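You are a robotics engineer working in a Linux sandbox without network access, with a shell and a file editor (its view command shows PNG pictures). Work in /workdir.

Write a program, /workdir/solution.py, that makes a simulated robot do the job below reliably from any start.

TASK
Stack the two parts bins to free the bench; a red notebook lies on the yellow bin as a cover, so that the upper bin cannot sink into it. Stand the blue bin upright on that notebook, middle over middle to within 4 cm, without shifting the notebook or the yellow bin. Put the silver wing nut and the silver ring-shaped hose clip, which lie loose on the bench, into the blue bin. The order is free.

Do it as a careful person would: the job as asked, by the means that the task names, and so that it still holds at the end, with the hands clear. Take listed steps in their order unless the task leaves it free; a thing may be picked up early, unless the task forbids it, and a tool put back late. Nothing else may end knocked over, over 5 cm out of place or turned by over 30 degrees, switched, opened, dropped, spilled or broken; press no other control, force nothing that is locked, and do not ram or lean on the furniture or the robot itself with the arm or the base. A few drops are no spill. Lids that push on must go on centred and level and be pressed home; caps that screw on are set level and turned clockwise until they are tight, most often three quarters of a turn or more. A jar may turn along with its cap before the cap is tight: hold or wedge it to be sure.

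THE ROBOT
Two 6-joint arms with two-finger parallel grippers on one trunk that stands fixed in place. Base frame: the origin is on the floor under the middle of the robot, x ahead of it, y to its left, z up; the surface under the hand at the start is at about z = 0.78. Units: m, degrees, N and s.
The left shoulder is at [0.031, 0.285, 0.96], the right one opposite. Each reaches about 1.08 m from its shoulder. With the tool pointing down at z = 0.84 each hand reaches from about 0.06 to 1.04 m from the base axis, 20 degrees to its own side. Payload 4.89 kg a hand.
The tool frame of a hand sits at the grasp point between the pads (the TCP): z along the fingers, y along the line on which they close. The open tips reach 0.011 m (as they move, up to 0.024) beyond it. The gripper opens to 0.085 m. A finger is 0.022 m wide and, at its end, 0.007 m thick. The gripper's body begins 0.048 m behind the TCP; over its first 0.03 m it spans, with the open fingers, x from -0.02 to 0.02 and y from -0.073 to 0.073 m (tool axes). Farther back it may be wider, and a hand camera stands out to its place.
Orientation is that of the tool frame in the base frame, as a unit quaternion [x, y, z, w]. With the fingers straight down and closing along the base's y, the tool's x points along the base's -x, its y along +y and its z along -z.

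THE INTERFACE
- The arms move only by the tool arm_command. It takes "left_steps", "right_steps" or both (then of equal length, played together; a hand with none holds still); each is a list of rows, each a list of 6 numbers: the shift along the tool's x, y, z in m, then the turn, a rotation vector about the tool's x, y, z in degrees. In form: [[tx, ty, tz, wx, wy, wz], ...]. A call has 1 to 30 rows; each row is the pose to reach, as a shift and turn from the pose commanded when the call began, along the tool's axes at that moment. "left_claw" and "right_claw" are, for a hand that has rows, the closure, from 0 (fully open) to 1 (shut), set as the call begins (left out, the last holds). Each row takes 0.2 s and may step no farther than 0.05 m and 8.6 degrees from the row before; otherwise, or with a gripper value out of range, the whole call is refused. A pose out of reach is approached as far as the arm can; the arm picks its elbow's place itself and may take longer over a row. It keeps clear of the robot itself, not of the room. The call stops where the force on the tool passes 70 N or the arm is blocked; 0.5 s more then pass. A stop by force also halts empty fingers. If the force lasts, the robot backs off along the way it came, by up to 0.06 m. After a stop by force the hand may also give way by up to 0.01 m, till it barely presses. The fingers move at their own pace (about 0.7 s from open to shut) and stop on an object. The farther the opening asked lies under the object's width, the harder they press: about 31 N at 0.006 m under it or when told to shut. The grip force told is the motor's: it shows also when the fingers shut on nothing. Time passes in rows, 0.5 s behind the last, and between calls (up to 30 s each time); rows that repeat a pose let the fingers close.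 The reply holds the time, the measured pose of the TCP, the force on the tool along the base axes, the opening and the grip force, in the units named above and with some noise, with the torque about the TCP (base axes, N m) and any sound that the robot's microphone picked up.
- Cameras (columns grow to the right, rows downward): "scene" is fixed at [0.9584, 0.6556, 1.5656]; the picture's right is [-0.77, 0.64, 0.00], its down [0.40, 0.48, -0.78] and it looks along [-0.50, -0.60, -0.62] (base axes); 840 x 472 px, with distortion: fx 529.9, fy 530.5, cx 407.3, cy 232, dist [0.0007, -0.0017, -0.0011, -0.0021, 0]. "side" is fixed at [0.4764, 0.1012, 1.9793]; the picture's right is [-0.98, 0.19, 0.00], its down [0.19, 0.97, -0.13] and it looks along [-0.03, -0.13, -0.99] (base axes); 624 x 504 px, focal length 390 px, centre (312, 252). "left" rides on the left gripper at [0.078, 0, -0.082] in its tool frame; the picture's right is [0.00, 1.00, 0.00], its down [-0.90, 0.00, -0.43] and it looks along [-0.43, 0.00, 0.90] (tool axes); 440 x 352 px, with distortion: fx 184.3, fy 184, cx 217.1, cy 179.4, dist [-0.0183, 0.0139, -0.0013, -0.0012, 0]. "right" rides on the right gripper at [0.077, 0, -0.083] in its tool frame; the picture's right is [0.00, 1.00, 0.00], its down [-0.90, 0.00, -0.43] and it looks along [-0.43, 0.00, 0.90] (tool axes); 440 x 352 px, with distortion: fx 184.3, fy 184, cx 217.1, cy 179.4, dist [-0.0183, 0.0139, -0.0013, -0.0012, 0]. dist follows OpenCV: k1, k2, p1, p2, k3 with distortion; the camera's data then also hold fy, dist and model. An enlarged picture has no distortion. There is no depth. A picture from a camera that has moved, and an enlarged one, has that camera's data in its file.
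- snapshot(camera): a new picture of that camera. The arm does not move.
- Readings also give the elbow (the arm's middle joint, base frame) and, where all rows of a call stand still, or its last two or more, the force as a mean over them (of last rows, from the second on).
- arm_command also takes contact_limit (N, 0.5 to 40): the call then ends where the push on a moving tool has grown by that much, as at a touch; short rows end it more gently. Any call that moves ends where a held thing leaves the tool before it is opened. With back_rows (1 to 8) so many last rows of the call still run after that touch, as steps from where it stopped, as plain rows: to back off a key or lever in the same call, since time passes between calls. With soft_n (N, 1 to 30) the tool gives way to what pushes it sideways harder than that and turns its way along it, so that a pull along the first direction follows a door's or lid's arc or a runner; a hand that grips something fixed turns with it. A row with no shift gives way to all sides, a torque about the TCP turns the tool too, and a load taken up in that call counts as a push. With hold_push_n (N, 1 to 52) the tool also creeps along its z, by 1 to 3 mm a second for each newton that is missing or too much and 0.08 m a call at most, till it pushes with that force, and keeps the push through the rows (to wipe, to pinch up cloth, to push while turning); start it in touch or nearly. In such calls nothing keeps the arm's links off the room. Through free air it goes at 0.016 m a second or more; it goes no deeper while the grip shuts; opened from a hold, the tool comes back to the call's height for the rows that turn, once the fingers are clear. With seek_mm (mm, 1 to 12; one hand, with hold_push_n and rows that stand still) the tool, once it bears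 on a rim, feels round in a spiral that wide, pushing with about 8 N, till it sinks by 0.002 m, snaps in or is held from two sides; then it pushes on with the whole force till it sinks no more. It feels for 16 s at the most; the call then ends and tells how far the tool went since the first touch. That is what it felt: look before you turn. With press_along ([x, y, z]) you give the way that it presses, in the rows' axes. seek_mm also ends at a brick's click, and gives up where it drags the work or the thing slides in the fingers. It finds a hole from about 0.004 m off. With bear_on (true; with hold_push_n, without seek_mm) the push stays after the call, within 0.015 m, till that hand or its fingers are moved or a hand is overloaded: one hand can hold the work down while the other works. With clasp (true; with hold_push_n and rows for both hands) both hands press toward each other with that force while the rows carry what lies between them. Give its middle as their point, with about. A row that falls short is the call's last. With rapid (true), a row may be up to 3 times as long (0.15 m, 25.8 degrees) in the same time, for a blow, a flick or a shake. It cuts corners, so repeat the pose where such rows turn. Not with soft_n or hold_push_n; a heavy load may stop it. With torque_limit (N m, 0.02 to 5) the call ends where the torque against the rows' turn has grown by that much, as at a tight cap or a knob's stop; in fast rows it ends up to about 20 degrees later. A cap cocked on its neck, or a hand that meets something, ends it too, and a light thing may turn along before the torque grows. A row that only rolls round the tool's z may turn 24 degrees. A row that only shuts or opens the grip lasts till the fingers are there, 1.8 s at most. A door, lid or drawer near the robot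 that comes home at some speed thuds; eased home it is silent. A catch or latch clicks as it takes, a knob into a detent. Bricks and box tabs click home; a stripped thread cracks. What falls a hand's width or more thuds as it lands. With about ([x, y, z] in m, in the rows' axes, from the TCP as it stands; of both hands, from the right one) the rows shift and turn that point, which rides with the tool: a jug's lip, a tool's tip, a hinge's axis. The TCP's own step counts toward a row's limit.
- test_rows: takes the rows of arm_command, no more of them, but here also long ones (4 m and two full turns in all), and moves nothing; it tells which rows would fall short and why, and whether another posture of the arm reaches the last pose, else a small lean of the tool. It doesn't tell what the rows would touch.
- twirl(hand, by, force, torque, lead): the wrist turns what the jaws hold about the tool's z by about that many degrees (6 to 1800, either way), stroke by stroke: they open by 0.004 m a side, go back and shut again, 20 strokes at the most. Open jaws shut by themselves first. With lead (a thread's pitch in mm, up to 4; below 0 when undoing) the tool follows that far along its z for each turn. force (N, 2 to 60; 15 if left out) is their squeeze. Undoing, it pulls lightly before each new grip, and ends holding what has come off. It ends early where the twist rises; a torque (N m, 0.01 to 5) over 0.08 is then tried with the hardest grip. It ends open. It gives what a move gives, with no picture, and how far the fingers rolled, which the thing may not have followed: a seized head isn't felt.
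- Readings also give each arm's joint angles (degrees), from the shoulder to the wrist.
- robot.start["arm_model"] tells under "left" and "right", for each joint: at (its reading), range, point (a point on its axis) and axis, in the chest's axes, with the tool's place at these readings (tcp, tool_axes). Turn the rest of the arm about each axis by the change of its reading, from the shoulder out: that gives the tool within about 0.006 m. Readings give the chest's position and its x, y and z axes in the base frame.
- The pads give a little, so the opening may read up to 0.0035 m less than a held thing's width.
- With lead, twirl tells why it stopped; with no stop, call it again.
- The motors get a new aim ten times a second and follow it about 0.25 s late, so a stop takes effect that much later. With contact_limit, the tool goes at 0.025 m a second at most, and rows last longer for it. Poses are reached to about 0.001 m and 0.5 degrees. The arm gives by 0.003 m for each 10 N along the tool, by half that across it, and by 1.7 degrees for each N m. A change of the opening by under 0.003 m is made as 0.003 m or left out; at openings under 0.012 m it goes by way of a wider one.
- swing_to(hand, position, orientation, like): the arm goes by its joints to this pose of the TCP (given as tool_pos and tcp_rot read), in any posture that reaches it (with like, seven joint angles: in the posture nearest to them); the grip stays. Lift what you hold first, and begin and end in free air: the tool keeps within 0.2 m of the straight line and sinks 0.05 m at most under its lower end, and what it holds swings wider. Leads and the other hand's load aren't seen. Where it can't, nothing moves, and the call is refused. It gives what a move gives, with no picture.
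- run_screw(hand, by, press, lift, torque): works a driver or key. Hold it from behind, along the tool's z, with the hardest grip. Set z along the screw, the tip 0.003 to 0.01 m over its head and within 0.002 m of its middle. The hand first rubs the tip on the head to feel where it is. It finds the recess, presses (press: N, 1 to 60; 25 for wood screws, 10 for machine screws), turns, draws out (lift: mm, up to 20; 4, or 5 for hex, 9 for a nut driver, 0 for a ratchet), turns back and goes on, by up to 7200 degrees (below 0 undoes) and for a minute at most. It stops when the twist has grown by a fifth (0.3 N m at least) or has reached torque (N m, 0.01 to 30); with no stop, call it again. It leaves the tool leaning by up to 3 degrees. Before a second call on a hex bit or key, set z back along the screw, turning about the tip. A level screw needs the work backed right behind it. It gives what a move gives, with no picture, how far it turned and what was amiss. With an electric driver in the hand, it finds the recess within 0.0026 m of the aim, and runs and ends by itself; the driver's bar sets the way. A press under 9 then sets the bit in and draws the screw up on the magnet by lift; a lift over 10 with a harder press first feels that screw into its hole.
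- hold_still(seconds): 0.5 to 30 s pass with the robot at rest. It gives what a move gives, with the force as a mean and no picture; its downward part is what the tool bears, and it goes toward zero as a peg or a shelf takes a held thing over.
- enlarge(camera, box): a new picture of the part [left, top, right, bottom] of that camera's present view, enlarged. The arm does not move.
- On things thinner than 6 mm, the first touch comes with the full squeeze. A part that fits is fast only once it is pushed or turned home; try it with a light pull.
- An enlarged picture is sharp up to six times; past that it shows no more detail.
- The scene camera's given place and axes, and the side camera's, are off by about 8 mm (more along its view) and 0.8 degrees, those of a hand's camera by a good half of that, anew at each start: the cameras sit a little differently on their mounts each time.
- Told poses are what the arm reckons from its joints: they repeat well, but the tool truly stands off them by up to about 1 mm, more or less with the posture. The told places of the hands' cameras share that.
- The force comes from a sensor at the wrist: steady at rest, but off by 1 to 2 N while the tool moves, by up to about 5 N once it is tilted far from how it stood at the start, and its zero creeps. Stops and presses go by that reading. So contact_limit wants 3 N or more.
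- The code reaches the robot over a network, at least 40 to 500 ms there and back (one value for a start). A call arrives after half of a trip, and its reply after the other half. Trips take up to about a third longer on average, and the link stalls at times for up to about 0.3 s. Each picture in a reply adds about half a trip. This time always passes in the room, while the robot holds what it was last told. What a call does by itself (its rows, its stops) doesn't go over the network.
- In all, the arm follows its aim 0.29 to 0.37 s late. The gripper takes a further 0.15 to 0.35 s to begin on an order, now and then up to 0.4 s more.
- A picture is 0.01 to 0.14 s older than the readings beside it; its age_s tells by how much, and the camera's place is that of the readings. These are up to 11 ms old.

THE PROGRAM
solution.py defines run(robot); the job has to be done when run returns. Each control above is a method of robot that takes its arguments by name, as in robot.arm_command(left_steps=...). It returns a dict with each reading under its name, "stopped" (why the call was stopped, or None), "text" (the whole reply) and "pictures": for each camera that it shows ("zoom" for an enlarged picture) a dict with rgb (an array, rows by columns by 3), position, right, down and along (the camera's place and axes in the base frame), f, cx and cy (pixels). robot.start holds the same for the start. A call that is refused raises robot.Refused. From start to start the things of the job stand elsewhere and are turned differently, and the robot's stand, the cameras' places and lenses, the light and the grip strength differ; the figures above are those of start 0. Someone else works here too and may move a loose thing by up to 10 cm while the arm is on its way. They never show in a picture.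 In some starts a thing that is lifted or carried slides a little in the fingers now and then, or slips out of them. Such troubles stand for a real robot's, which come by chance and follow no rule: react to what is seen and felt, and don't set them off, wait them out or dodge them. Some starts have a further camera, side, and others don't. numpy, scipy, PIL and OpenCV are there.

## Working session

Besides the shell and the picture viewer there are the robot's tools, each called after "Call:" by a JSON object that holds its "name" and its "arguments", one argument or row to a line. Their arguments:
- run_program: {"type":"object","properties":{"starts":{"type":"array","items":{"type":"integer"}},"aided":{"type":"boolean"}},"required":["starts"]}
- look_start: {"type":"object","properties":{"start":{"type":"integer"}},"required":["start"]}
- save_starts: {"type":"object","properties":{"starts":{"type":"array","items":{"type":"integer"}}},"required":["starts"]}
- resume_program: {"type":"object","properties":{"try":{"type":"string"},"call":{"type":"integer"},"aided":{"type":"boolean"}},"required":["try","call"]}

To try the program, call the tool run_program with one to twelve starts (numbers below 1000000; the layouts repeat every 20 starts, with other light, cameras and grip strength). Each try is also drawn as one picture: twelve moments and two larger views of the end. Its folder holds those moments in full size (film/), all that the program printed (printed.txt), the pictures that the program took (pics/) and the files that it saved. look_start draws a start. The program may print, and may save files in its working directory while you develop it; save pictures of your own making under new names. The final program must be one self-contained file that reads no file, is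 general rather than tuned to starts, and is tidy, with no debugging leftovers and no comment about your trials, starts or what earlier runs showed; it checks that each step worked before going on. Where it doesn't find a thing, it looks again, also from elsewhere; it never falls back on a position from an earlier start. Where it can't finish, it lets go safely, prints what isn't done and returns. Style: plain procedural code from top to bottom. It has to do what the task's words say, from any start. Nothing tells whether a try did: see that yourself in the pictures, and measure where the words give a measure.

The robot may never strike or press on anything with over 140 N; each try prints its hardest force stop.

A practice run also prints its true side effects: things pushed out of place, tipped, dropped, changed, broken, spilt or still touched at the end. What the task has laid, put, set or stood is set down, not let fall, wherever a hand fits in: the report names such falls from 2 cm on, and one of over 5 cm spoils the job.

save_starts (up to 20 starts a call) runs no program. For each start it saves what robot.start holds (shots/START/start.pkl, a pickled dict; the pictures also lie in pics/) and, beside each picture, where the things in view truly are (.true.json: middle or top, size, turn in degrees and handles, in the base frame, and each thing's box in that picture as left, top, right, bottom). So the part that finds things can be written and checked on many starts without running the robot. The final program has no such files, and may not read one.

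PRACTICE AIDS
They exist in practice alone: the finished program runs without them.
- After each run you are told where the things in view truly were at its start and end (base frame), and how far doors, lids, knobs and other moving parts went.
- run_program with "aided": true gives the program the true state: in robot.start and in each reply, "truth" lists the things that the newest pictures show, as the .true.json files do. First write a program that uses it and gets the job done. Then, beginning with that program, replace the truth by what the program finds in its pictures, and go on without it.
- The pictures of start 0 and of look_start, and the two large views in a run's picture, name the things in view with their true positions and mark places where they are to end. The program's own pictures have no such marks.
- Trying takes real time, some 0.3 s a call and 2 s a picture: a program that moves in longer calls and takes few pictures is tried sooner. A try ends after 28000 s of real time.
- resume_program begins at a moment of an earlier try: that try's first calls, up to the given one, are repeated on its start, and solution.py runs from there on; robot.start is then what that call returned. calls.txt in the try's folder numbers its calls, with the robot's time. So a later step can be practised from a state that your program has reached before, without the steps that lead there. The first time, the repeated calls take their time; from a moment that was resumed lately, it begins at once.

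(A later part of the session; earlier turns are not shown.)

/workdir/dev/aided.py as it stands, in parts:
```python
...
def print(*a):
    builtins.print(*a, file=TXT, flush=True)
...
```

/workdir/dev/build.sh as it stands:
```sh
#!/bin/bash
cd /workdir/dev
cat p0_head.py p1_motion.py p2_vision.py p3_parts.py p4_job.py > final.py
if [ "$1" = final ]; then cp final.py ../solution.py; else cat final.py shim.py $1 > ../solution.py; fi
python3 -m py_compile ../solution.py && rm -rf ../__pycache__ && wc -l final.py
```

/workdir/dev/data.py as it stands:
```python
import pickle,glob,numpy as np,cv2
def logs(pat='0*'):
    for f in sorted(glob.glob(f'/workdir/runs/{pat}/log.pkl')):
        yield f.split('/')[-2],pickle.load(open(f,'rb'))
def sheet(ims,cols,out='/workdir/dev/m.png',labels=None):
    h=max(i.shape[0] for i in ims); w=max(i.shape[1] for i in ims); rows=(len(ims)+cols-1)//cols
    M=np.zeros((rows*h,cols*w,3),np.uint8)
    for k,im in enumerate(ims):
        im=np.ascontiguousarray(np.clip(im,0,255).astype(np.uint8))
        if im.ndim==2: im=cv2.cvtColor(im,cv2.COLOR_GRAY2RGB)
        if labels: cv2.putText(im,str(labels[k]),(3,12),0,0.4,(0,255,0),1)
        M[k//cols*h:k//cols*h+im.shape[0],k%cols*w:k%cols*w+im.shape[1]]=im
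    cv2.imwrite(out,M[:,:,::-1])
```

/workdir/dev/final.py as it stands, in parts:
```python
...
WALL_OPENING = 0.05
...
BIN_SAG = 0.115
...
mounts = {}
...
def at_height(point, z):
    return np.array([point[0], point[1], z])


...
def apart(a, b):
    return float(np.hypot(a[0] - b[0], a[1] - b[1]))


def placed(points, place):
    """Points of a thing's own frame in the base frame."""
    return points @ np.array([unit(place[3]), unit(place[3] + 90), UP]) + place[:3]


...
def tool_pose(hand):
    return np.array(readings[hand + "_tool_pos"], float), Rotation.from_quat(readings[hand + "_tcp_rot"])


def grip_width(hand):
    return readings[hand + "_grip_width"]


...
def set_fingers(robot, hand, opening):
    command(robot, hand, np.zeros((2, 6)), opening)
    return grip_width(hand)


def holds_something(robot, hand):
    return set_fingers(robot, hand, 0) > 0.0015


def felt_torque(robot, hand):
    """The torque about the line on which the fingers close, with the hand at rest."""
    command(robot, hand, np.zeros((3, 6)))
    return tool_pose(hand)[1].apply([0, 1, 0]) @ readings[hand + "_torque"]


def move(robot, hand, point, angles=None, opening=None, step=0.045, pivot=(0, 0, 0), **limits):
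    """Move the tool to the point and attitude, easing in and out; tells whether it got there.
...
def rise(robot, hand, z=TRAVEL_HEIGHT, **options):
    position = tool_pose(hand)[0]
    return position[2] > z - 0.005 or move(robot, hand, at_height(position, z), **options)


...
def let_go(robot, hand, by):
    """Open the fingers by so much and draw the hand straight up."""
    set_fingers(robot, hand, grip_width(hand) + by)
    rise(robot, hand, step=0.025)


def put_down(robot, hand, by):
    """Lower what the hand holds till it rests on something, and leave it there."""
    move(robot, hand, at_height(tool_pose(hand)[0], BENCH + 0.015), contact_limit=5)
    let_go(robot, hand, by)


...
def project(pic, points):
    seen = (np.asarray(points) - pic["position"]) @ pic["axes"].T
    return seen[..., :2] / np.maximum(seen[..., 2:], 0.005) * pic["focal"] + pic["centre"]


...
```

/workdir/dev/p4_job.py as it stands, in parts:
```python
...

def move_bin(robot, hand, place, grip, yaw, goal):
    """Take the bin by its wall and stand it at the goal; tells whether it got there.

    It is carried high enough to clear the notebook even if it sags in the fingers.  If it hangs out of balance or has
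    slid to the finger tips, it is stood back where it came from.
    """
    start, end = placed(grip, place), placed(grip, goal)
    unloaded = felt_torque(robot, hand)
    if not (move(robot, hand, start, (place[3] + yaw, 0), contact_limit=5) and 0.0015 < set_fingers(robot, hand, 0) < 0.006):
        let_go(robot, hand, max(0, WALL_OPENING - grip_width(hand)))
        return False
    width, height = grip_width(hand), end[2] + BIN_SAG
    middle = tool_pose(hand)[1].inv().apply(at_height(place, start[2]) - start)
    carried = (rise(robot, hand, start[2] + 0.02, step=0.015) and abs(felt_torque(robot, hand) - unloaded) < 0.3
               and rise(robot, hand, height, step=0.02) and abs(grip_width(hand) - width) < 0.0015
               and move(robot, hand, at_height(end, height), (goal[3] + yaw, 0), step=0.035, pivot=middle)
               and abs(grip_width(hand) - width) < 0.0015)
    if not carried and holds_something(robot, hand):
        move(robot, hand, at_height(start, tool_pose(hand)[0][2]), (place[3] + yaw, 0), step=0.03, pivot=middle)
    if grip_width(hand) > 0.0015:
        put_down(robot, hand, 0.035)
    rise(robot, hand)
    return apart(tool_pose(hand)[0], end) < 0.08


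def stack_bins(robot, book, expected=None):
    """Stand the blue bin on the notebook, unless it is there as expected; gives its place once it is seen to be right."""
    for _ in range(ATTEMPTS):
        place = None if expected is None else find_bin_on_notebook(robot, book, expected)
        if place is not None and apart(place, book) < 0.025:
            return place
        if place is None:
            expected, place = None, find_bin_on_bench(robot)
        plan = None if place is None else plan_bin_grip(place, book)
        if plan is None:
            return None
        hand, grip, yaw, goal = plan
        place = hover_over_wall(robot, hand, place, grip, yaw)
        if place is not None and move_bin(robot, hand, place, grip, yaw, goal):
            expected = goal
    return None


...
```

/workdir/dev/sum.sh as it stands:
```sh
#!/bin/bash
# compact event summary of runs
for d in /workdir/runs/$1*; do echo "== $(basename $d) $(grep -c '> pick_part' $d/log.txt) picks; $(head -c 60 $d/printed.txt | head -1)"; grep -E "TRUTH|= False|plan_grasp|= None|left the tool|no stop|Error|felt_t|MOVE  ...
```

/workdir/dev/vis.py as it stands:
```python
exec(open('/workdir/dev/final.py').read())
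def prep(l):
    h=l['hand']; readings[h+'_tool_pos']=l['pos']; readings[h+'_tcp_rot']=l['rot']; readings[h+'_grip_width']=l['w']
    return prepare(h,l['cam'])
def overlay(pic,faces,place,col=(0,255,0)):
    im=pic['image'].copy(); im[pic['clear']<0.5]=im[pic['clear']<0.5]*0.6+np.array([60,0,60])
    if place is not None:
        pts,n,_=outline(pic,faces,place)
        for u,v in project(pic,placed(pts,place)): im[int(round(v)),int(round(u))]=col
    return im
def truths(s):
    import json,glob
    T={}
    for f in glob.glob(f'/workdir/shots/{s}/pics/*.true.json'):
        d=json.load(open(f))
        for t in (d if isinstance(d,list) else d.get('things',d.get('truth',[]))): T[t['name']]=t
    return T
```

```bash
cd /workdir/dev && cut -c1-250 ../runs/018_start17/log.txt; ls ../runs/018_start17; python3 - <<'EOF'
from data import *
import glob
fs=sorted(glob.glob('/workdir/runs/018_start17/[a-d]*.png')); print(fs)
sheet([cv2.resize(cv2.imread(f)[30:330,250:600,::-1],None,fx=1.2,fy=1.2) for f in fs][:9],3,labels=[f[-6:] for f in fs])
EOF
```

```text
  42.0  start [0.5989, -0.0277, 1.1194] 0.0052 25.0 [0.1, -0.9, -4.2] [-0.01, -0.05, -0.01] [0.579, 0.015, 1.014] 89.0 24 [0.924, 1.105] [0.58, 0.05, 0.911] 0 
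  43.6  down [0.5987, -0.028, 1.0989] 0.0043 23.9 [-0.4, 0.7, -3.2] [-0.19, 0.05, 0.01] [0.578, 0.025, 1.0] 90.0 17 [0.917, 1.084] [0.58, 0.05, 0.911] 0 
  45.2  down [0.5991, -0.0284, 1.0788] 0.0035 23.1 [0.4, -0.1, -2.2] [-0.17, 0.14, 0.04] [0.577, 0.036, 0.99] 90.0 8 [0.918, 1.062] [0.58, 0.05, 0.911] 0 
  46.9  down [0.5989, -0.0281, 1.0601] 0.0029 22.9 [1.2, -1.4, 0.5] [0.04, 0.04, -0.03] [0.577, 0.045, 0.98] 90.0 0 [0.918, 1.043] [0.58, 0.05, 0.911] 0 
  48.1  MOVE SHORT right [ 0.5989 -0.0281  1.0401] [ 0.5988 -0.0281  1.0601] stopped in row 1 (right hand): the force on the tool changed by as much as was asked; the  w 0.0029 g 22.7 F [-0.5, -0.2, -0.9] [0.06, -0.06, -0.02]
  48.1  down [0.5988, -0.0281, 1.0601] 0.0029 22.7 [-0.5, -0.2, -0.9] [0.06, -0.06, -0.02] [0.577, 0.045, 0.981] 90.0 0 [0.918, 1.043] [0.58, 0.05, 0.911] 0 
  49.9  set_fingers = 0.038
  49.9  open [0.5989, -0.028, 1.0602] 0.038 0.1 [0.3, 0.6, -0.2] [-0.08, 0.03, 0.0] [0.577, 0.045, 0.98] 90.0 0 [0.918, 1.043] [0.58, 0.05, 0.911] 0 
  51.5  up [0.5989, -0.0283, 1.1997] 0.038 0.0 [-0.1, -0.2, -0.2] [0.04, -0.03, -0.03] [0.577, 0.045, 0.98] 90.0 0 [0.918, 1.043] [0.58, 0.05, 0.911] 0 
a.png
b0.png
b1.png
b2.png
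b3.png
c.png
calls.txt
d.png
film
film.png
log.txt
pics
printed.txt
solution.py
['/workdir/runs/018_start17/a.png', '/workdir/runs/018_start17/b0.png', '/workdir/runs/018_start17/b1.png', '/workdir/runs/018_start17/b2.png', '/workdir/runs/018_start17/b3.png', '/workdir/runs/018_start17/c.png', '/workdir/runs/018_start17/d.png']
```

View /workdir/dev/m.png

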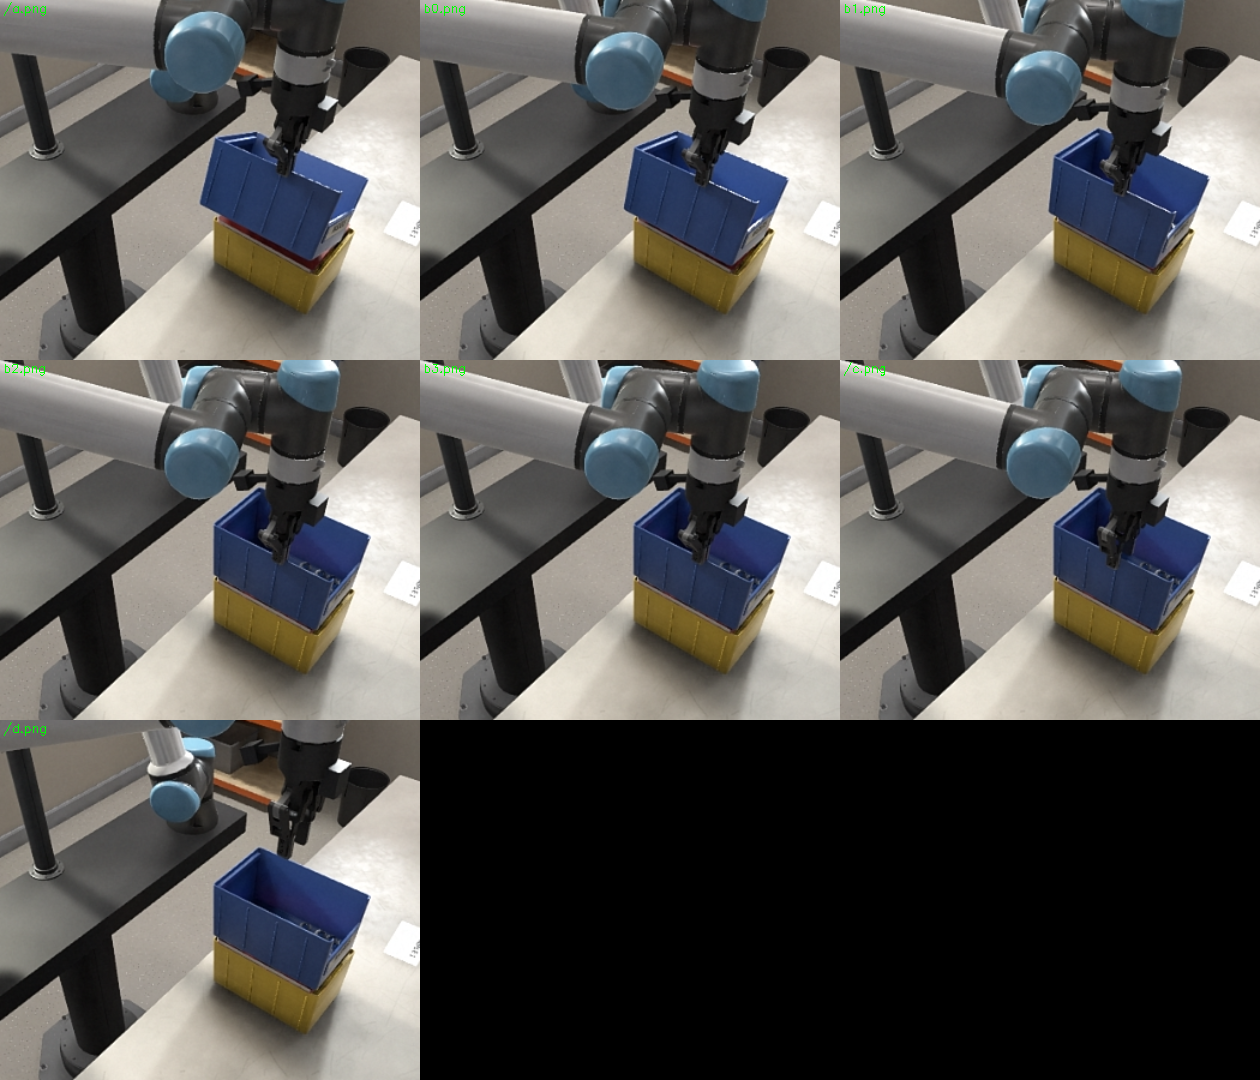

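```bash
cd /workdir/dev && python3 - <<'EOF'
s=open('p4_job.py').read()
old=s[s.index('def move_bin'):s.index('def stack_bins')]
new='''def move_bin(robot, hand, place, grip, yaw, goal):
    """Take the bin by its wall and stand it at the goal; tells whether the hand got there.

    It is carried high enough to clear the notebook even if it sags in the fingers.  If it hangs out of balance or
    slides to the finger tips while it is being lifted, it is stood down again at once.
    """
    start, end = placed(grip, place), placed(grip, goal)
    unloaded = felt_torque(robot, hand)
    if not (move(robot, hand, start, (place[3] + yaw, 0), contact_limit=5) and 0.0015 < set_fingers(robot, hand, 0) < 0.006):
        let_go(robot, hand, max(0, WALL_OPENING - grip_width(hand)))
        return False
    width, height = grip_width(hand), end[2] + BIN_SAG
    middle = tool_pose(hand)[1].inv().apply(at_height(place, start[2]) - start)
    lifted = (rise(robot, hand, start[2] + 0.02, step=0.015) and abs(felt_torque(robot, hand) - unloaded) < 0.3
              and rise(robot, hand, height, step=0.02) and abs(grip_width(hand) - width) < 0.0015)
    arrived = lifted and move(robot, hand, at_height(end, height), (goal[3] + yaw, 0), step=0.035, pivot=middle)
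    if lifted and not arrived and holds_something(robot, hand):
        move(robot, hand, at_height(start, height), (place[3] + yaw, 0), step=0.03, pivot=middle)
    if grip_width(hand) > 0.0015:
        put_down(robot, hand, 0.035)
    rise(robot, hand)
    return apart(tool_pose(hand)[0], end) < 0.08


'''
s=s.replace(old,new)
open('p4_job.py','w').write(s)
EOF
./build.sh
```

```text
1025 final.py
```

Call:
{"name": "run_program", "arguments": {
  "starts": [17,20,21,22,23,24,25,26,27,28,29,30],
  "aided": true
}}

```text
start 17: the program ran to its end; ended at 255 s after 136 calls; force stops 0; side effects: none; picture: runs/019_start17/film.png
truly, at the start (base frame, m): bin of washers middle [0.607, -0.325, 0.842], turned 68.0 degrees; notebook middle [0.58, 0.05, 0.911], turned -90.0 degrees; wing nut middle [0.425, 0.364, 0.79], turned 59.0 degrees; hose clip middle [0.557, 0.326, 0.786], turned 7.0 degrees; clamp lever middle [0.824, -0.395, 0.954], turned to 0.0 degrees (shut 0.0, open 75.0); washer middle [0.658, -0.351, 0.785], turned 5.0 degrees; washer middle [0.687, -0.297, 0.785], turned -167.0 degrees; washer middle [0.649, -0.373, 0.785], turned 121.0 degrees; washer middle [0.692, -0.321, 0.785], turned 38.0 degrees; washer middle [0.682, -0.344, 0.785], turned -143.0 degrees; washer middle [0.674, -0.37, 0.785], turned -136.0 degrees; washer middle [0.662, -0.394, 0.785], turned 18.0 degrees; black star knob middle [0.869, -0.377, 0.96], turned to 0.0 degrees (shut 0.0, open 270.0); washer middle [0.707, -0.341, 0.785], turned -61.0 degrees; washer middle [0.716, -0.317, 0.785], turned 174.0 degrees; washer middle [0.697, -0.363, 0.785], turned 131.0 degrees
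truly, at the end (base frame, m): bin of washers middle [0.575, 0.044, 0.98], turned 90.0 degrees; notebook middle [0.58, 0.05, 0.911], turned -90.0 degrees; wing nut middle [0.535, 0.045, 0.931], turned -179.0 degrees; hose clip middle [0.592, 0.045, 0.928], turned -78.0 degrees
truly, parts that move: clamp lever turns from 0 (shut) to 75 (open) degrees: 0 at the start, 0 to 0 on the way, 0 at the end; black star knob turns from 0 (shut) to 270 (open) degrees: 0 at the start, 0 to 0 on the way, 0 at the end; front hold-down finger turns from 0 (shut) to 80 (open) degrees: 0 at the start, 0 to 0 on the way, 0 at the end; front probe tip slides from 0 (shut) to 4 (open) mm: 3.2 at the start, 3.2 to 3.2 on the way, 3.2 at the end; brass thumb screw turns from 0 (shut) to 360 (open) degrees: 0 at the start, 0 to 0 on the way, 0 at the end
Done: the blue bin stands on the notebook, with the wing nut and the hose clip in it.

start 20: the program ran to its end; ended at 1639 s after 931 calls; force stops 13, the hardest at 112 N; side effects: none; picture: runs/019_start20/film.png
truly, at the start (base frame, m): bin of washers middle [0.615, -0.291, 0.842], turned -125.0 degrees; notebook middle [0.63, 0.05, 0.911], turned -90.0 degrees; wing nut middle [0.493, 0.428, 0.79], turned -142.0 degrees; hose clip middle [0.555, 0.26, 0.786], turned -25.0 degrees
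truly, at the end (base frame, m): bin of washers middle [0.629, 0.044, 0.98], turned -90.0 degrees; notebook middle [0.63, 0.05, 0.911], turned -90.0 degrees; wing nut middle [0.673, 0.125, 0.927], turned 179.0 degrees; hose clip middle [0.604, 0.044, 0.929], turned -95.0 degrees
truly, parts that move: clamp lever turns from 0 (shut) to 75 (open) degrees: 0 at the start, 0 to 0 on the way, 0 at the end; black star knob turns from 0 (shut) to 270 (open) degrees: 0 at the start, 0 to 0 on the way, 0 at the end; front hold-down finger turns from 0 (shut) to 80 (open) degrees: 0 at the start, 0 to 0 on the way, 0 at the end; brass thumb screw turns from 0 (shut) to 360 (open) degrees: 0 at the start, 0 to 0 on the way, 0 at the end; front probe tip slides from 0 (shut) to 4 (open) mm: 3.2 at the start, 3.2 to 3.4 on the way, 3.3 at the end; left probe tip slides from 0 (shut) to 4 (open) mm: 3 at the start, 2.9 to 3 on the way, 3 at the end
Not done: the wing nut has not been seen lying in the blue bin.

start 21: the program ran to its end; ended at 162 s after 79 calls; force stops 0; side effects: none; picture: runs/019_start21/film.png
truly, at the start (base frame, m): bin of washers middle [0.646, -0.259, 0.842], turned -11.0 degrees; notebook middle [0.63, 0.05, 0.911], turned -90.0 degrees; wing nut middle [0.588, 0.175, 0.79], turned 85.0 degrees; hose clip middle [0.61, 0.308, 0.786], turned 121.0 degrees; washer middle [0.589, -0.327, 0.785], turned -61.0 degrees; washer middle [0.607, -0.31, 0.785], turned 42.0 degrees; washer middle [0.573, -0.345, 0.785], turned -24.0 degrees; washer middle [0.615, -0.333, 0.785], turned 146.0 degrees; washer middle [0.597, -0.35, 0.785], turned 179.0 degrees; washer middle [0.631, -0.315, 0.785], turned -74.0 degrees; washer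 middle [0.642, -0.337, 0.785], turned 139.0 degrees; washer middle [0.626, -0.355, 0.785], turned 52.0 degrees; bolt middle [0.551, 0.089, 0.793], turned -90.0 degrees; bin of fixture bolts middle [0.63, 0.05, 0.842], turned -90.0 degrees; bolt middle [0.53, 0.089, 0.793], turned 90.0 degrees; washer middle [0.65, -0.36, 0.785], turned -140.0 degrees
truly, at the end (base frame, m): bin of washers middle [0.633, 0.047, 0.98], turned -90.0 degrees; notebook middle [0.63, 0.05, 0.911], turned -90.0 degrees; wing nut middle [0.67, 0.047, 0.931], turned 180.0 degrees; hose clip middle [0.619, 0.046, 0.928], turned 86.0 degrees
truly, parts that move: clamp lever turns from 0 (shut) to 75 (open) degrees: 0 at the start, 0 to 0 on the way, 0 at the end; black star knob turns from 0 (shut) to 270 (open) degrees: 0 at the start, 0 to 0 on the way, 0 at the end; front hold-down finger turns from 0 (shut) to 80 (open) degrees: 0 at the start, 0 to 0 on the way, 0 at the end; brass thumb screw turns from 0 (shut) to 360 (open) degrees: 0 at the start, 0 to 0 on the way, 0 at the end; front probe tip slides from 0 (shut) to 4 (open) mm: 3.2 at the start, 3.2 to 3.2 on the way, 3.2 at the end
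Done: the blue bin stands on the notebook, with the wing nut and the hose clip in it.

start 22: the program ran to its end; ended at 391 s after 220 calls; force stops 0; side effects: none; picture: runs/019_start22/film.png
truly, at the start (base frame, m): bin of washers middle [0.595, -0.472, 0.842], turned 59.0 degrees; notebook middle [0.63, 0.0, 0.911], turned -90.0 degrees; wing nut middle [0.614, 0.11, 0.79], turned 15.0 degrees; hose clip middle [0.534, 0.15, 0.786], turned -57.0 degrees; bolt middle [0.529, 0.039, 0.793], turned 90.0 degrees; bolt middle [0.551, 0.039, 0.793], turned -90.0 degrees; bin of fixture bolts middle [0.63, 0.0, 0.842], turned -90.0 degrees; bolt middle [0.551, -0.021, 0.793], turned -90.0 degrees; clamp lever middle [0.874, -0.445, 0.954], turned to 0.0 degrees (shut 0.0, open 75.0); bolt middle [0.659, 0.039, 0.793], turned -90.0 degrees; front hold-down finger middle [0.946, -0.47, 1.019], turned to 0.0 degrees (shut 0.0, open 80.0); brass thumb screw middle [0.886, -0.452, 0.921], turned to 0.0 degrees (shut 0.0, open 360.0); black star knob middle [0.919, -0.426, 0.96], turned to 0.0 degrees (shut 0.0, open 270.0); bolt middle [0.659, -0.021, 0.793], turned 90.0 degrees; washer middle [0.642, -0.505, 0.785], turned -4.0 degrees; washer middle [0.678, -0.457, 0.785], turned -176.0 degrees
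truly, at the end (base frame, m): bin of washers middle [0.625, -0.006, 0.98], turned 90.0 degrees; notebook middle [0.63, 0.0, 0.911], turned -90.0 degrees; wing nut middle [0.584, -0.008, 0.931], turned -180.0 degrees; hose clip middle [0.651, -0.007, 0.929], turned 80.0 degrees
truly, parts that move: clamp lever turns from 0 (shut) to 75 (open) degrees: 0 at the start, 0 to 0 on the way, 0 at the end; front hold-down finger turns from 0 (shut) to 80 (open) degrees: 0 at the start, 0 to 0 on the way, 0 at the end; brass thumb screw turns from 0 (shut) to 360 (open) degrees: 0 at the start, 0 to 0 on the way, 0 at the end; black star knob turns from 0 (shut) to 270 (open) degrees: 0 at the start, 0 to 0 on the way, 0 at the end
Done: the blue bin stands on the notebook, with the wing nut and the hose clip in it.

start 23: the program ran to its end; ended at 164 s after 87 calls; force stops 0; side effects: none; picture: runs/019_start23/film.png
truly, at the start (base frame, m): bin of washers middle [0.658, -0.415, 0.842], turned -42.0 degrees; notebook middle [0.63, 0.0, 0.911], turned -90.0 degrees; wing nut middle [0.557, 0.114, 0.79], turned 36.0 degrees; hose clip middle [0.658, 0.361, 0.786], turned 57.0 degrees; clamp lever middle [0.874, -0.445, 0.954], turned to 0.0 degrees (shut 0.0, open 75.0); washer middle [0.574, -0.443, 0.785], turned -92.0 degrees; washer middle [0.598, -0.439, 0.785], turned 11.0 degrees; washer middle [0.569, -0.468, 0.785], turned 148.0 degrees; washer middle [0.593, -0.463, 0.785], turned 115.0 degrees
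truly, at the end (base frame, m): bin of washers middle [0.634, -0.005, 0.98], turned -91.0 degrees; notebook middle [0.63, 0.0, 0.911], turned -90.0 degrees; wing nut middle [0.618, -0.006, 0.927], turned 55.0 degrees; hose clip middle [0.622, -0.005, 0.931], turned 85.0 degrees
truly, parts that move: clamp lever turns from 0 (shut) to 75 (open) degrees: 0 at the start, 0 to 0 on the way, 0 at the end; front hold-down finger turns from 0 (shut) to 80 (open) degrees: 0 at the start, 0 to 0 on the way, 0 at the end; black star knob turns from 0 (shut) to 270 (open) degrees: 0 at the start, 0 to 0 on the way, 0 at the end; front probe tip slides from 0 (shut) to 4 (open) mm: 3.2 at the start, 3.2 to 3.2 on the way, 3.2 at the end; brass thumb screw turns from 0 (shut) to 360 (open) degrees: 0 at the start, 0 to 0 on the way, 0 at the end
Done: the blue bin stands on the notebook, with the wing nut and the hose clip in it.

start 24: the program ran to its end; ended at 206 s after 92 calls; force stops 0; side effects: none; picture: runs/019_start24/film.png
truly, at the start (base frame, m): bin of washers middle [0.697, -0.234, 0.842], turned -116.0 degrees; notebook middle [0.63, 0.05, 0.911], turned -90.0 degrees; wing nut middle [0.661, 0.451, 0.79], turned 137.0 degrees; hose clip middle [0.566, 0.363, 0.786], turned 23.0 degrees; bolt middle [0.551, 0.089, 0.793], turned -90.0 degrees; bolt middle [0.53, 0.089, 0.793], turned 90.0 degrees; bin of fixture bolts middle [0.63, 0.05, 0.842], turned -90.0 degrees; bottle cap middle [0.82, 0.46, 1.0], turned -60.0 degrees; bolt middle [0.638, 0.089, 0.793], turned -90.0 degrees; bolt middle [0.551, 0.029, 0.793], turned -90.0 degrees; bolt middle [0.53, 0.029, 0.793], turned 90.0 degrees; test card middle [0.72, 0.31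, 0.781], turned -86.0 degrees; bolt middle [0.638, 0.029, 0.793], turned 90.0 degrees
truly, at the end (base frame, m): bin of washers middle [0.633, 0.046, 0.98], turned -90.0 degrees; notebook middle [0.63, 0.05, 0.911], turned -90.0 degrees; wing nut middle [0.677, 0.044, 0.931], turned 180.0 degrees; hose clip middle [0.619, 0.043, 0.928], turned 64.0 degrees; bottle cap middle [0.82, 0.46, 1.0], turned -60.0 degrees
truly, parts that move: clamp lever turns from 0 (shut) to 75 (open) degrees: 0 at the start, 0 to 0 on the way, 0 at the end; black star knob turns from 0 (shut) to 270 (open) degrees: 0 at the start, 0 to 0 on the way, 0 at the end; front probe tip slides from 0 (shut) to 4 (open) mm: 3.2 at the start, 3.2 to 3.2 on the way, 3.2 at the end; front hold-down finger turns from 0 (shut) to 80 (open) degrees: 0 at the start, 0 to 0 on the way, 0 at the end; brass thumb screw turns from 0 (shut) to 360 (open) degrees: 0 at the start, 0 to 0 on the way, 0 at the end; left probe tip slides from 0 (shut) to 4 (open) mm: 3 at the start, 3 to 3 on the way, 3 at the end; tester power key slides from 0 (shut) to 3 (open) mm: -0 at the start, -0 to -0 on the way, -0 at the end; tester start key slides from 0 (shut) to 3 (open) mm: -0 at the start, -0 to -0 on the way, -0 at the end
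Done: the blue bin stands on the notebook, with the wing nut and the hose clip in it.

start 25: the program ran to its end; ended at 194 s after 82 calls; force stops 0; side effects: none; picture: runs/019_start25/film.png
truly, at the start (base frame, m): bin of washers middle [0.717, -0.317, 0.842], turned 100.0 degrees; notebook middle [0.68, 0.0, 0.911], turned -90.0 degrees; wing nut middle [0.561, 0.152, 0.79], turned -33.0 degrees; hose clip middle [0.641, 0.279, 0.786], turned 80.0 degrees; bolt middle [0.601, 0.039, 0.793], turned -90.0 degrees; bolt middle [0.623, 0.039, 0.793], turned -90.0 degrees; bolt middle [0.601, -0.021, 0.793], turned -90.0 degrees; bin of fixture bolts middle [0.68, 0.0, 0.842], turned -90.0 degrees; bolt middle [0.623, -0.021, 0.793], turned 90.0 degrees
truly, at the end (base frame, m): bin of washers middle [0.676, -0.007, 0.98], turned 90.0 degrees; notebook middle [0.68, 0.0, 0.911], turned -90.0 degrees; wing nut middle [0.636, -0.007, 0.931], turned 179.0 degrees; hose clip middle [0.694, -0.007, 0.928], turned -91.0 degrees
truly, parts that move: clamp lever turns from 0 (shut) to 75 (open) degrees: 0 at the start, 0 to 0 on the way, 0 at the end; black star knob turns from 0 (shut) to 270 (open) degrees: 0 at the start, 0 to 0 on the way, 0 at the end; front hold-down finger turns from 0 (shut) to 80 (open) degrees: 0 at the start, 0 to 0 on the way, 0 at the end; front probe tip slides from 0 (shut) to 4 (open) mm: 3.2 at the start, 3.2 to 3.2 on the way, 3.2 at the end; brass thumb screw turns from 0 (shut) to 360 (open) degrees: 0 at the start, 0 to 0 on the way, 0 at the end
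Done: the blue bin stands on the notebook, with the wing nut and the hose clip in it.

start 26: the program ran to its end; ended at 1593 s after 815 calls; force stops 7, the hardest at 117 N; side effects: none; picture: runs/019_start26/film.png
truly, at the start (base frame, m): bin of washers middle [0.649, -0.537, 0.842], turned -98.0 degrees; notebook middle [0.68, -0.05, 0.911], turned -90.0 degrees; wing nut middle [0.539, 0.094, 0.79], turned -100.0 degrees; hose clip middle [0.682, 0.342, 0.786], turned -139.0 degrees; bolt middle [0.579, -0.011, 0.793], turned 90.0 degrees; bolt middle [0.601, -0.011, 0.793], turned -90.0 degrees; bolt middle [0.623, -0.011, 0.793], turned -90.0 degrees; bolt middle [0.601, -0.071, 0.793], turned -90.0 degrees; bin of fixture bolts middle [0.68, -0.05, 0.842], turned -90.0 degrees; bolt middle [0.623, -0.071, 0.793], turned 90.0 degrees; bolt middle [0.688, -0.011, 0.793], turned -90.0 degrees; washer middle [0.579, -0.484, 0.785], turned -148.0 degrees; washer middle [0.556, -0.493, 0.785], turned 92.0 degrees
truly, at the end (base frame, m): bin of washers middle [0.682, -0.055, 0.98], turned -90.0 degrees; notebook middle [0.68, -0.05, 0.911], turned -90.0 degrees; wing nut middle [0.663, -0.052, 0.931], turned 175.0 degrees; hose clip middle [0.658, -0.057, 0.932], turned -89.0 degrees
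truly, parts that move: clamp lever turns from 0 (shut) to 75 (open) degrees: 0 at the start, 0 to 0 on the way, 0 at the end; front hold-down finger turns from 0 (shut) to 80 (open) degrees: 0 at the start, 0 to 0 on the way, -0 at the end; black star knob turns from 0 (shut) to 270 (open) degrees: 0 at the start, 0 to 0 on the way, 0 at the end; front probe tip slides from 0 (shut) to 4 (open) mm: 3.2 at the start, 3.2 to 3.4 on the way, 3.4 at the end; brass thumb screw turns from 0 (shut) to 360 (open) degrees: 0 at the start, 0 to 0 on the way, 0 at the end; left probe tip slides from 0 (shut) to 4 (open) mm: 3 at the start, 2.9 to 3 on the way, 3 at the end; rear hold-down finger turns from 0 (shut) to 80 (open) degrees: -0 at the start, -0 to 1.7 on the way, 1.7 at the end; height gauge slide slides from 0 (shut) to 190 (open) mm: 0 at the start, 0 to 0 on the way, 0 at the end
Not done: the wing nut has not been seen lying in the blue bin.

start 27: the program ran to its end; ended at 348 s after 152 calls; force stops 0; side effects: none; picture: runs/019_start27/film.png
truly, at the start (base frame, m): bin of washers middle [0.643, -0.515, 0.842], turned -57.0 degrees; notebook middle [0.68, -0.05, 0.911], turned -90.0 degrees; wing nut middle [0.729, 0.051, 0.79], turned -2.0 degrees; hose clip middle [0.546, 0.383, 0.786], turned -93.0 degrees; bolt middle [0.579, -0.011, 0.793], turned 90.0 degrees; bolt middle [0.601, -0.011, 0.793], turned -90.0 degrees; bolt middle [0.623, -0.011, 0.793], turned -90.0 degrees; bolt middle [0.579, -0.071, 0.793], turned 90.0 degrees; bolt middle [0.601, -0.071, 0.793], turned -90.0 degrees
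truly, at the end (base frame, m): bin of washers middle [0.679, -0.055, 0.98], turned -90.0 degrees; notebook middle [0.68, -0.05, 0.911], turned -90.0 degrees; wing nut middle [0.722, -0.055, 0.931], turned -1.0 degrees; hose clip middle [0.655, -0.055, 0.929], turned -102.0 degrees
truly, parts that move: clamp lever turns from 0 (shut) to 75 (open) degrees: 0 at the start, 0 to 0 on the way, 0 at the end; front hold-down finger turns from 0 (shut) to 80 (open) degrees: 0 at the start, 0 to 0 on the way, 0 at the end; black star knob turns from 0 (shut) to 270 (open) degrees: 0 at the start, 0 to 0 on the way, 0 at the end
Done: the blue bin stands on the notebook, with the wing nut and the hose clip in it.

start 28: the program ran to its end; ended at 169 s after 78 calls; force stops 0; side effects: none; picture: runs/019_start28/film.png
truly, at the start (base frame, m): bin of washers middle [0.544, -0.51, 0.842], turned -122.0 degrees; notebook middle [0.58, 0.0, 0.911], turned -90.0 degrees; wing nut middle [0.651, 0.393, 0.79], turned -72.0 degrees; hose clip middle [0.503, 0.384, 0.786], turned -21.0 degrees; bin of fixture bolts middle [0.58, 0.0, 0.842], turned -90.0 degrees; bolt middle [0.501, 0.039, 0.793], turned -90.0 degrees; bolt middle [0.48, 0.039, 0.793], turned 90.0 degrees
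truly, at the end (base frame, m): bin of washers middle [0.583, -0.006, 0.98], turned -90.0 degrees; notebook middle [0.58, 0.0, 0.911], turned -90.0 degrees; wing nut middle [0.628, -0.006, 0.931], turned 1.0 degrees; hose clip middle [0.559, -0.007, 0.929], turned -80.0 degrees; clamp lever middle [0.824, -0.445, 0.954], turned to 0.0 degrees (shut 0.0, open 75.0)
truly, parts that move: clamp lever turns from 0 (shut) to 75 (open) degrees: 0 at the start, 0 to 0 on the way, 0 at the end; front hold-down finger turns from 0 (shut) to 80 (open) degrees: 0 at the start, 0 to 0 on the way, 0 at the end; front probe tip slides from 0 (shut) to 4 (open) mm: 3.2 at the start, 3.2 to 3.2 on the way, 3.2 at the end; black star knob turns from 0 (shut) to 270 (open) degrees: 0 at the start, 0 to 0 on the way, 0 at the end
Done: the blue bin stands on the notebook, with the wing nut and the hose clip in it.

start 29: the program ran to its end; ended at 169 s after 80 calls; force stops 0; side effects: none; picture: runs/019_start29/film.png
truly, at the start (base frame, m): bin of washers middle [0.561, -0.42, 0.842], turned 154.0 degrees; notebook middle [0.63, 0.0, 0.911], turned -90.0 degrees; wing nut middle [0.471, 0.273, 0.79], turned -82.0 degrees; hose clip middle [0.582, 0.342, 0.786], turned 50.0 degrees; clamp lever middle [0.874, -0.445, 0.954], turned to 0.0 degrees (shut 0.0, open 75.0); washer middle [0.59, -0.37, 0.785], turned 91.0 degrees; washer middle [0.612, -0.381, 0.785], turned -153.0 degrees; washer middle [0.585, -0.346, 0.785], turned -57.0 degrees; washer middle [0.61, -0.356, 0.785], turned -49.0 degrees; washer middle [0.563, -0.335, 0.785], turned 124.0 degrees; washer middle [0.605, -0.332, 0.785], turned -143.0 degrees; washer middle [0.634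, -0.37, 0.785], turned 104.0 degrees; washer middle [0.583, -0.322, 0.785], turned 25.0 degrees; washer middle [0.632, -0.345, 0.785], turned -16.0 degrees; washer middle [0.538, -0.339, 0.785], turned -80.0 degrees; washer middle [0.56, -0.311, 0.785], turned -100.0 degrees
truly, at the end (base frame, m): bin of washers middle [0.627, -0.002, 0.98], turned 90.0 degrees; notebook middle [0.63, 0.0, 0.911], turned -90.0 degrees; wing nut middle [0.586, -0.001, 0.931], turned 179.0 degrees; hose clip middle [0.645, -0.001, 0.928], turned -91.0 degrees
truly, parts that move: clamp lever turns from 0 (shut) to 75 (open) degrees: 0 at the start, 0 to 0 on the way, 0 at the end
Done: the blue bin stands on the notebook, with the wing nut and the hose clip in it.

start 30: the program ran to its end; ended at 250 s after 121 calls; force stops 0; side effects: none; picture: runs/019_start30/film.png
truly, at the start (base frame, m): bin of washers middle [0.598, -0.501, 0.842], turned 70.0 degrees; notebook middle [0.63, 0.0, 0.911], turned -90.0 degrees; wing nut middle [0.567, 0.246, 0.79], turned 66.0 degrees; hose clip middle [0.655, 0.234, 0.786], turned 144.0 degrees
truly, at the end (base frame, m): bin of washers middle [0.628, -0.006, 0.98], turned 90.0 degrees; notebook middle [0.63, 0.0, 0.911], turned -90.0 degrees; wing nut middle [0.589, -0.005, 0.931], turned -1.0 degrees; hose clip middle [0.647, -0.005, 0.928], turned -91.0 degrees
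truly, parts that move: clamp lever turns from 0 (shut) to 75 (open) degrees: 0 at the start, 0 to 0 on the way, 0 at the end; front hold-down finger turns from 0 (shut) to 80 (open) degrees: 0 at the start, 0 to 0 on the way, 0 at the end; brass thumb screw turns from 0 (shut) to 360 (open) degrees: 0 at the start, 0 to 0 on the way, 0 at the end; black star knob turns from 0 (shut) to 270 (open) degrees: 0 at the start, 0 to 0 on the way, 0 at the end
Done: the blue bin stands on the notebook, with the wing nut and the hose clip in it.
```

```bash
cd /workdir/dev && for s in 20 26; do echo == $s; grep -E "TRUTH|scan_bin =|find_part =|look_closer =|MOVE SHORT|carry_part =|lower_part =" ../runs/019_start$s/log.txt | sed -E -e 's/np.float64//g' -e 's/ +/ /g' -e 's/stopped in row [0-9]+ \([a-z]+ hand\): //' -e 's/; the comm.* w / w /' -e 's/the force on the tool changed.* w /touch w /' | grep -v "= None" | cut -c1-170 | head -20; done; ./sum.sh 019_start2[237] 30 | cut -c1-1500; ./sum.sh 019_start30 30 | cut -c1-900
```

```text
== 20
 48.9 MOVE SHORT right [ 0.616 -0.0276 0.795 ] [ 0.6159 -0.0279 1.0113] touch w 0.0028 g 30.2 F [0.3, 0.1, -1.3] [0.01, -0.2, 0.0]
 58.9 TRUTH bin of washers [0.629, 0.044, 0.98] -90.0 0
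 62.6 look_closer = <wing0 0.57 [ 0.493 0.427 0.78 39. ] err 1.2>
 62.6 find_part = <wing0 0.57 [ 0.493 0.427 0.78 39. ] err 1.2>
 94.3 MOVE SHORT left [0.6706 0.0424 1.088 ] [0.6715 0.0732 1.0882] the held thing left the tool w 0.0 g 28.4 F [-0.1, 0.6, 0.1] [-0.07, -0.05, -0.03]
 94.3 carry_part = False
 99.0 TRUTH wing nut [0.673, 0.125, 0.927] 179.0 0
 113.4 scan_bin = (<wing2 0.31 [ 0.524 0.114 0.922 31. ] err 149.9> <wing0 0.29 [ 0.521 0.064 0.922 88. ] err 163.8> <wing0 0.27 [ 0.584 0.061 0.922 90. ] err 109.7> <win
 166.7 look_closer = <wing2 0.37 [ 0.783 0.015 0.78 304. ] err 155.3>
 220.1 look_closer = <wing0 0.43 [ 1.033 -0.363 0.78 120. ] err 606.2>
 220.1 find_part = <wing0 0.43 [ 1.033 -0.363 0.78 120. ] err 606.2>
 239.4 MOVE SHORT right [ 0.9697 -0.3097 0.9139] [ 0.9682 -0.3198 1.0104] the force on the tool passed its limit at 82 N (the reading w 0.0408 g 2.0 F [-1.4, 0.0, 6.5] [-
 261.8 scan_bin = (<wing2 0.30 [ 0.524 0.114 0.922 31. ] err 149.9> <wing0 0.26 [ 0.584 0.062 0.922 92. ] err 109.3> <wing0 0.25 [ 0.523 0.064 0.922 82. ] err 162.3> <win
 314.4 look_closer = <wing2 0.37 [ 0.941 0.361 0.78 141. ] err 357.0>
 314.4 look_closer = <wing2 0.39 [ 0.786 0.017 0.78 304. ] err 156.9>
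 361.1 look_closer = <wing0 0.44 [ 1.032 -0.364 0.78 120. ] err 606.2>
 361.1 find_part = <wing0 0.44 [ 1.032 -0.364 0.78 120. ] err 606.2>
 377.4 MOVE SHORT right [ 0.9687 -0.3104 0.9139] [ 0.9663 -0.3164 1.0137] the force on the tool passed its limit at 72 N (the reading w 0.04 g 2.0 F [-1.3, -0.9, 7.7] [-0
 398.5 scan_bin = (<wing2 0.30 [ 0.524 0.114 0.922 31. ] err 149.8> <wing0 0.28 [ 0.584 0.062 0.922 90. ] err 108.9> <wing0 0.28 [ 0.521 0.064 0.922 88. ] err 164.0> <win
 417.5 look_closer = <wing1 0.37 [ 1.004 0.371 0.78 281. ] err 412.0>
== 26
 53.5 MOVE SHORT right [ 0.6668 -0.1272 0.795 ] [ 0.6676 -0.1271 1.0061] touch w 0.0028 g 31.4 F [0.3, -0.9, -2.1] [0.22, 0.05, 0.0]
 64.7 TRUTH bin of washers [0.682, -0.055, 0.98] -90.0 0
 68.6 look_closer = <wing0 0.57 [ 0.541 0.093 0.78 81. ] err 2.4>
 68.6 find_part = <wing0 0.57 [ 0.541 0.093 0.78 81. ] err 2.4>
 110.1 carry_part = True
 110.1 TRUTH wing nut [0.725, -0.055, 1.069] 1.0 10
 113.9 MOVE SHORT left [ 0.7245 -0.0561 0.934 ] [ 0.7242 -0.0556 0.9847] the held thing left the tool w 0.0 g 28.9 F [0.4, 0.2, -0.6] [-0.03, 0.06, -0.01]
 113.9 lower_part = False
 119.6 TRUTH wing nut [0.658, -0.048, 0.931] 171.0 180
 138.9 scan_bin = (<wing0 0.34 [ 0.661 -0.049 0.922 171. ] err 2.9> <wing0 0.28 [ 0.574 -0.039 0.922 90. ] err 84.6> <wing0 0.26 [ 0.8 -0.119 0.922 131. ] err 158.3> <win
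 138.9 look_closer = <wing0 0.36 [ 0.661 -0.049 0.922 171. ] err 3.1>
 148.3 look_closer = <wing2 0.36 [ 0.67 0.315 0.78 144. ] err 363.0>
 199.3 look_closer = <wing2 0.38 [ 0.887 -0.085 0.78 317. ] err 232.2>
 257.4 look_closer = <wing0 0.42 [ 1.098 -0.469 0.78 144. ] err 608.6>
 257.4 find_part = <wing0 0.42 [ 1.098 -0.469 0.78 144. ] err 608.6>
 276.4 MOVE SHORT right [ 1.0185 -0.4458 0.9139] [ 1.0186 -0.4518 1.0381] the force on the tool passed its limit at 101 N (the readin w 0.0391 g 2.1 F [-2.9, 0.3, 5.9] [-
 305.3 scan_bin = (<wing0 0.33 [ 0.661 -0.049 0.922 171. ] err 3.0> <wing0 0.27 [ 0.574 -0.038 0.922 88. ] err 84.6> <wing0 0.26 [ 0.601 -0.114 0.922 163. ] err 87.3> <wi
 313.3 look_closer = <wing2 0.38 [ 0.67 0.316 0.78 144. ] err 364.0>
 327.2 look_closer = <wing0 0.36 [ 0.997 0.201 0.78 59. ] err 420.5>
 364.8 look_closer = <wing2 0.37 [ 0.885 -0.085 0.78 319. ] err 230.4>
== 019_start22 9 picks; Done: the blue bin stands on the notebook, with the wing nut
 28.6 tq -0.03427| 36.8 tq -0.1029| 50.6 right [ 0.6469 -0.0777 0.795 ] [ 0.6465 -0.0772 1.0066] touch w 0.0029 g 21.3| 61.3 TRUTH bin [0.625, -0.006, 0.98] 90.0 0| 64.7 plan ((-83 -30) 0.058 0)| 84.2 TRUTH wing nut [0.662, 0.128, 0.79] 23.0 0| 85.8 pick_part = False| 92.1 plan ((-65 -25) 0.058 0)| 126.7 TRUTH wing nut [0.661, 0.169, 0.79] 23.0 0| 126.7 plan ((26 0) 0.034 0)| 162.4 TRUTH wing nut [0.584, -0.007, 1.073] -179.0 0| 164.0 left [ 0.5851 -0.008 1.008 ] [ 0.5848 -0.008 1.0124] the held thing left the tool w 0.0 g 18.6| 164.0 lower_part = False| 174.0 TRUTH wing nut [0.584, -0.008, 0.931] -180.0 0| 186.0 plan ((-45 -5) 0.066 0)| 212.5 TRUTH hose clip [0.536, 0.173, 0.786] -54.0 0| 212.5 plan ((-10 0) 0.066 0)| 234.4 left [0.5397 0.1923 0.833 ] [0.5401 0.1781 0.833 ] the held thing left the tool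 w 0.0 g 14.0| 234.4 carry_part = False| 239.7 TRUTH hose clip [0.544, 0.179, 0.786] -32.0 0| 239.7 plan ((-10 0) 0.066 0)| 267.2 TRUTH hose clip [0.545, 0.184, 0.786] -31.0 0| 267.2 plan ((-10 0) 0.066 0)| 295.2 TRUTH hose clip [0.545, 0.189, 0.786] -29.0 0| 295.2 plan ((-5 0) 0.066 0)| 324.2 left [0.646 0.1929 0.835 ] [0.63 0.1924 0.8348] the held thing left the tool w 0.0 g 12.5| 324.2 carry_part = False| 333.4 TRUTH hose clip [0.626, 0.167, 0.786] -154.0 0| 333.4 plan ((-55 0) 0.066 0)| 367.2 TRUTH hose clip [0.652, -0.008, 1.07] 81.0 1
== 019_start23 2 picks; Done: the blue bin stands on the notebook, with the wing nut
 27.1 tq -0.03273| 34.9 tq -0.05828| 48.7 right [0.6199 0.0682 0.795 ] [0.619 0.0669 1.0046] touch w 0.0028 g 35.9| 59.4 TRUTH bin [0.634, -0.005, 0.98] -91.0 0| 62.7 plan ((-115 -30) 0.04 0)| 102.1 left [ 0.6784 -0.0082 1.088 ] [ 0.6781 -0.0084 1.0867] the held thing left the tool w 0.0 g 32.2| 102.1 carry_part = False| 106.7 TRUTH wing nut [0.618, -0.006, 0.927] 55.0 114| 120.5 plan ((-30 0) 0.066 0)| 148.4 TRUTH hose clip [0.623, -0.007, 1.071] 86.0 1| 158.3 TRUTH hose clip [0.622, -0.005, 0.931] 85.0 8
== 019_start27 6 picks; Done: the blue bin stands on the notebook, with the wing nut
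 32.0 tq -0.008471| 41.3 tq -0.005891| 56.1 right [0.6627 0.018 0.795 ] [0.6636 0.0167 1.0036] touch w 0.0027 g 34.4| 68.2 TRUTH bin [0.679, -0.055, 0.98] -90.0 0| 72.4 plan ((-92 -30) 0.058 0)| 103.8 TRUTH wing nut [0.799, 0.041, 0.79] 5.0 0| 105.8 pick_part = False| 113.0 plan ((-106 -30) 0.057 0)| 162.7 TRUTH wing nut [0.8, 0.114, 0.79] 7.0 0| 162.7 plan ((8 0) 0.034 0)| 201.6 left [0.7229 0.143 1.088 ] [0.7233 0.1427 1.0148] the held thing left the tool w 0.0 g 31.6| 201.6 carry_part = False| 206.2 TRUTH wing nut [0.723, 0.145, 0.79] 1.0 0| 206.2 plan ((2 0) 0.034 0)| 242.9 left [0.7236 0.142 1.088 ] [0.7234 0.1422 0.9106] the held thing left the tool w 0.0 g 31.4| 242.9 carry_part = False| 248.2 plan ((2 0) 0.034 0)| 289.8 TRUTH wing nut [0.721, -0.056, 1.071] -2.0 0| 302.1 TRUTH wing nut [0.722, -0.055, 0.931] -1.0 0| 302.1 plan ((0 0) 0.066 0)| 328.4 TRUTH hose clip [0.655, -0.056, 1.07] -94.0 1| 340.1 TRUTH hose clip [0.655, -0.055, 0.929] -102.0 3
== 019_start30 4 picks; Done: the blue bin stands on the notebook, with the wing nut
 27.8 tq 0.06938| 35.8 tq 0.02178| 49.7 right [ 0.6458 -0.078 0.795 ] [ 0.6451 -0.0783 1.0042] touch w 0.0028 g 31.3| 60.1 TRUTH bin [0.628, -0.006, 0.98] 90.0 0| 63.9 plan ((66 0) 0.034 0)| 93.9 left [0.5917 0.193 0.835 ] [0.5787 0.2215 0.8354] the held thing left the tool w 0.0 g 26.0| 93.9 carry_part = False| 99.6 TRUTH wing nut [0.578, 0.224, 0.79] -34.0 0| 99.6 plan ((-34 0) 0.034 0)| 131.8 left [0.5917 0.193 0.835 ] [0.5915 0.1944 0.8354] the held thing left the tool w 0.0 g 27.4| 131.8 carry_part = False| 142.6 TRUTH wing nut [0.591, 0.196, 0.79] -162.0 0| 142.6 plan ((19 0) 0.034 0)| 181.5 TRUTH wing nut [0.589, -0.008, 1.073] -1.0 0| 198.6 TRUTH wing nut [0.589, -0.005, 0.931] -1.0 0| 198.6 plan ((55 0) 0.066 0)| 226.5 TRUTH hose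 clip [0.647, -0.008, 1.072] -91.0 0| 243.6 TRUTH hose clip [0.647, -0.005, 0.928] -91.0 0
```

```bash
cd /workdir/dev && cat > t24.py <<'EOF'
from data import *
exec(open('vis.py').read())
ims=[];lab=[]
for name,L in list(logs('019_start20'))+list(logs('019_start26')):
    mounts.clear(); n=0
    for l in L:
        if 'dist' in l['cam'] and l['w']<0.084: continue
        pic=prep(l); t=l['truth'].get('wing nut')
        if 'dist' in l['cam'] or not t or t['centre'][2]<0.9: continue
        if 'scan_bin' in l['tag'] or l['tag'].endswith('put_in_bin/look_closer'):
            im=pic['image'].copy(); p=project(pic,np.array(t['centre'])); cv2.circle(im,(int(p[0]),int(p[1])),45,(0,255,0),1)
            ims.append(im); lab.append(name+' '+l['tag'].split('/')[-1]+' tilt %d'%t['tilt']); n+=1
            if n==3: break
sheet(ims,3,labels=lab)
EOF
python3 t24.py
```

```text
(no output)
```

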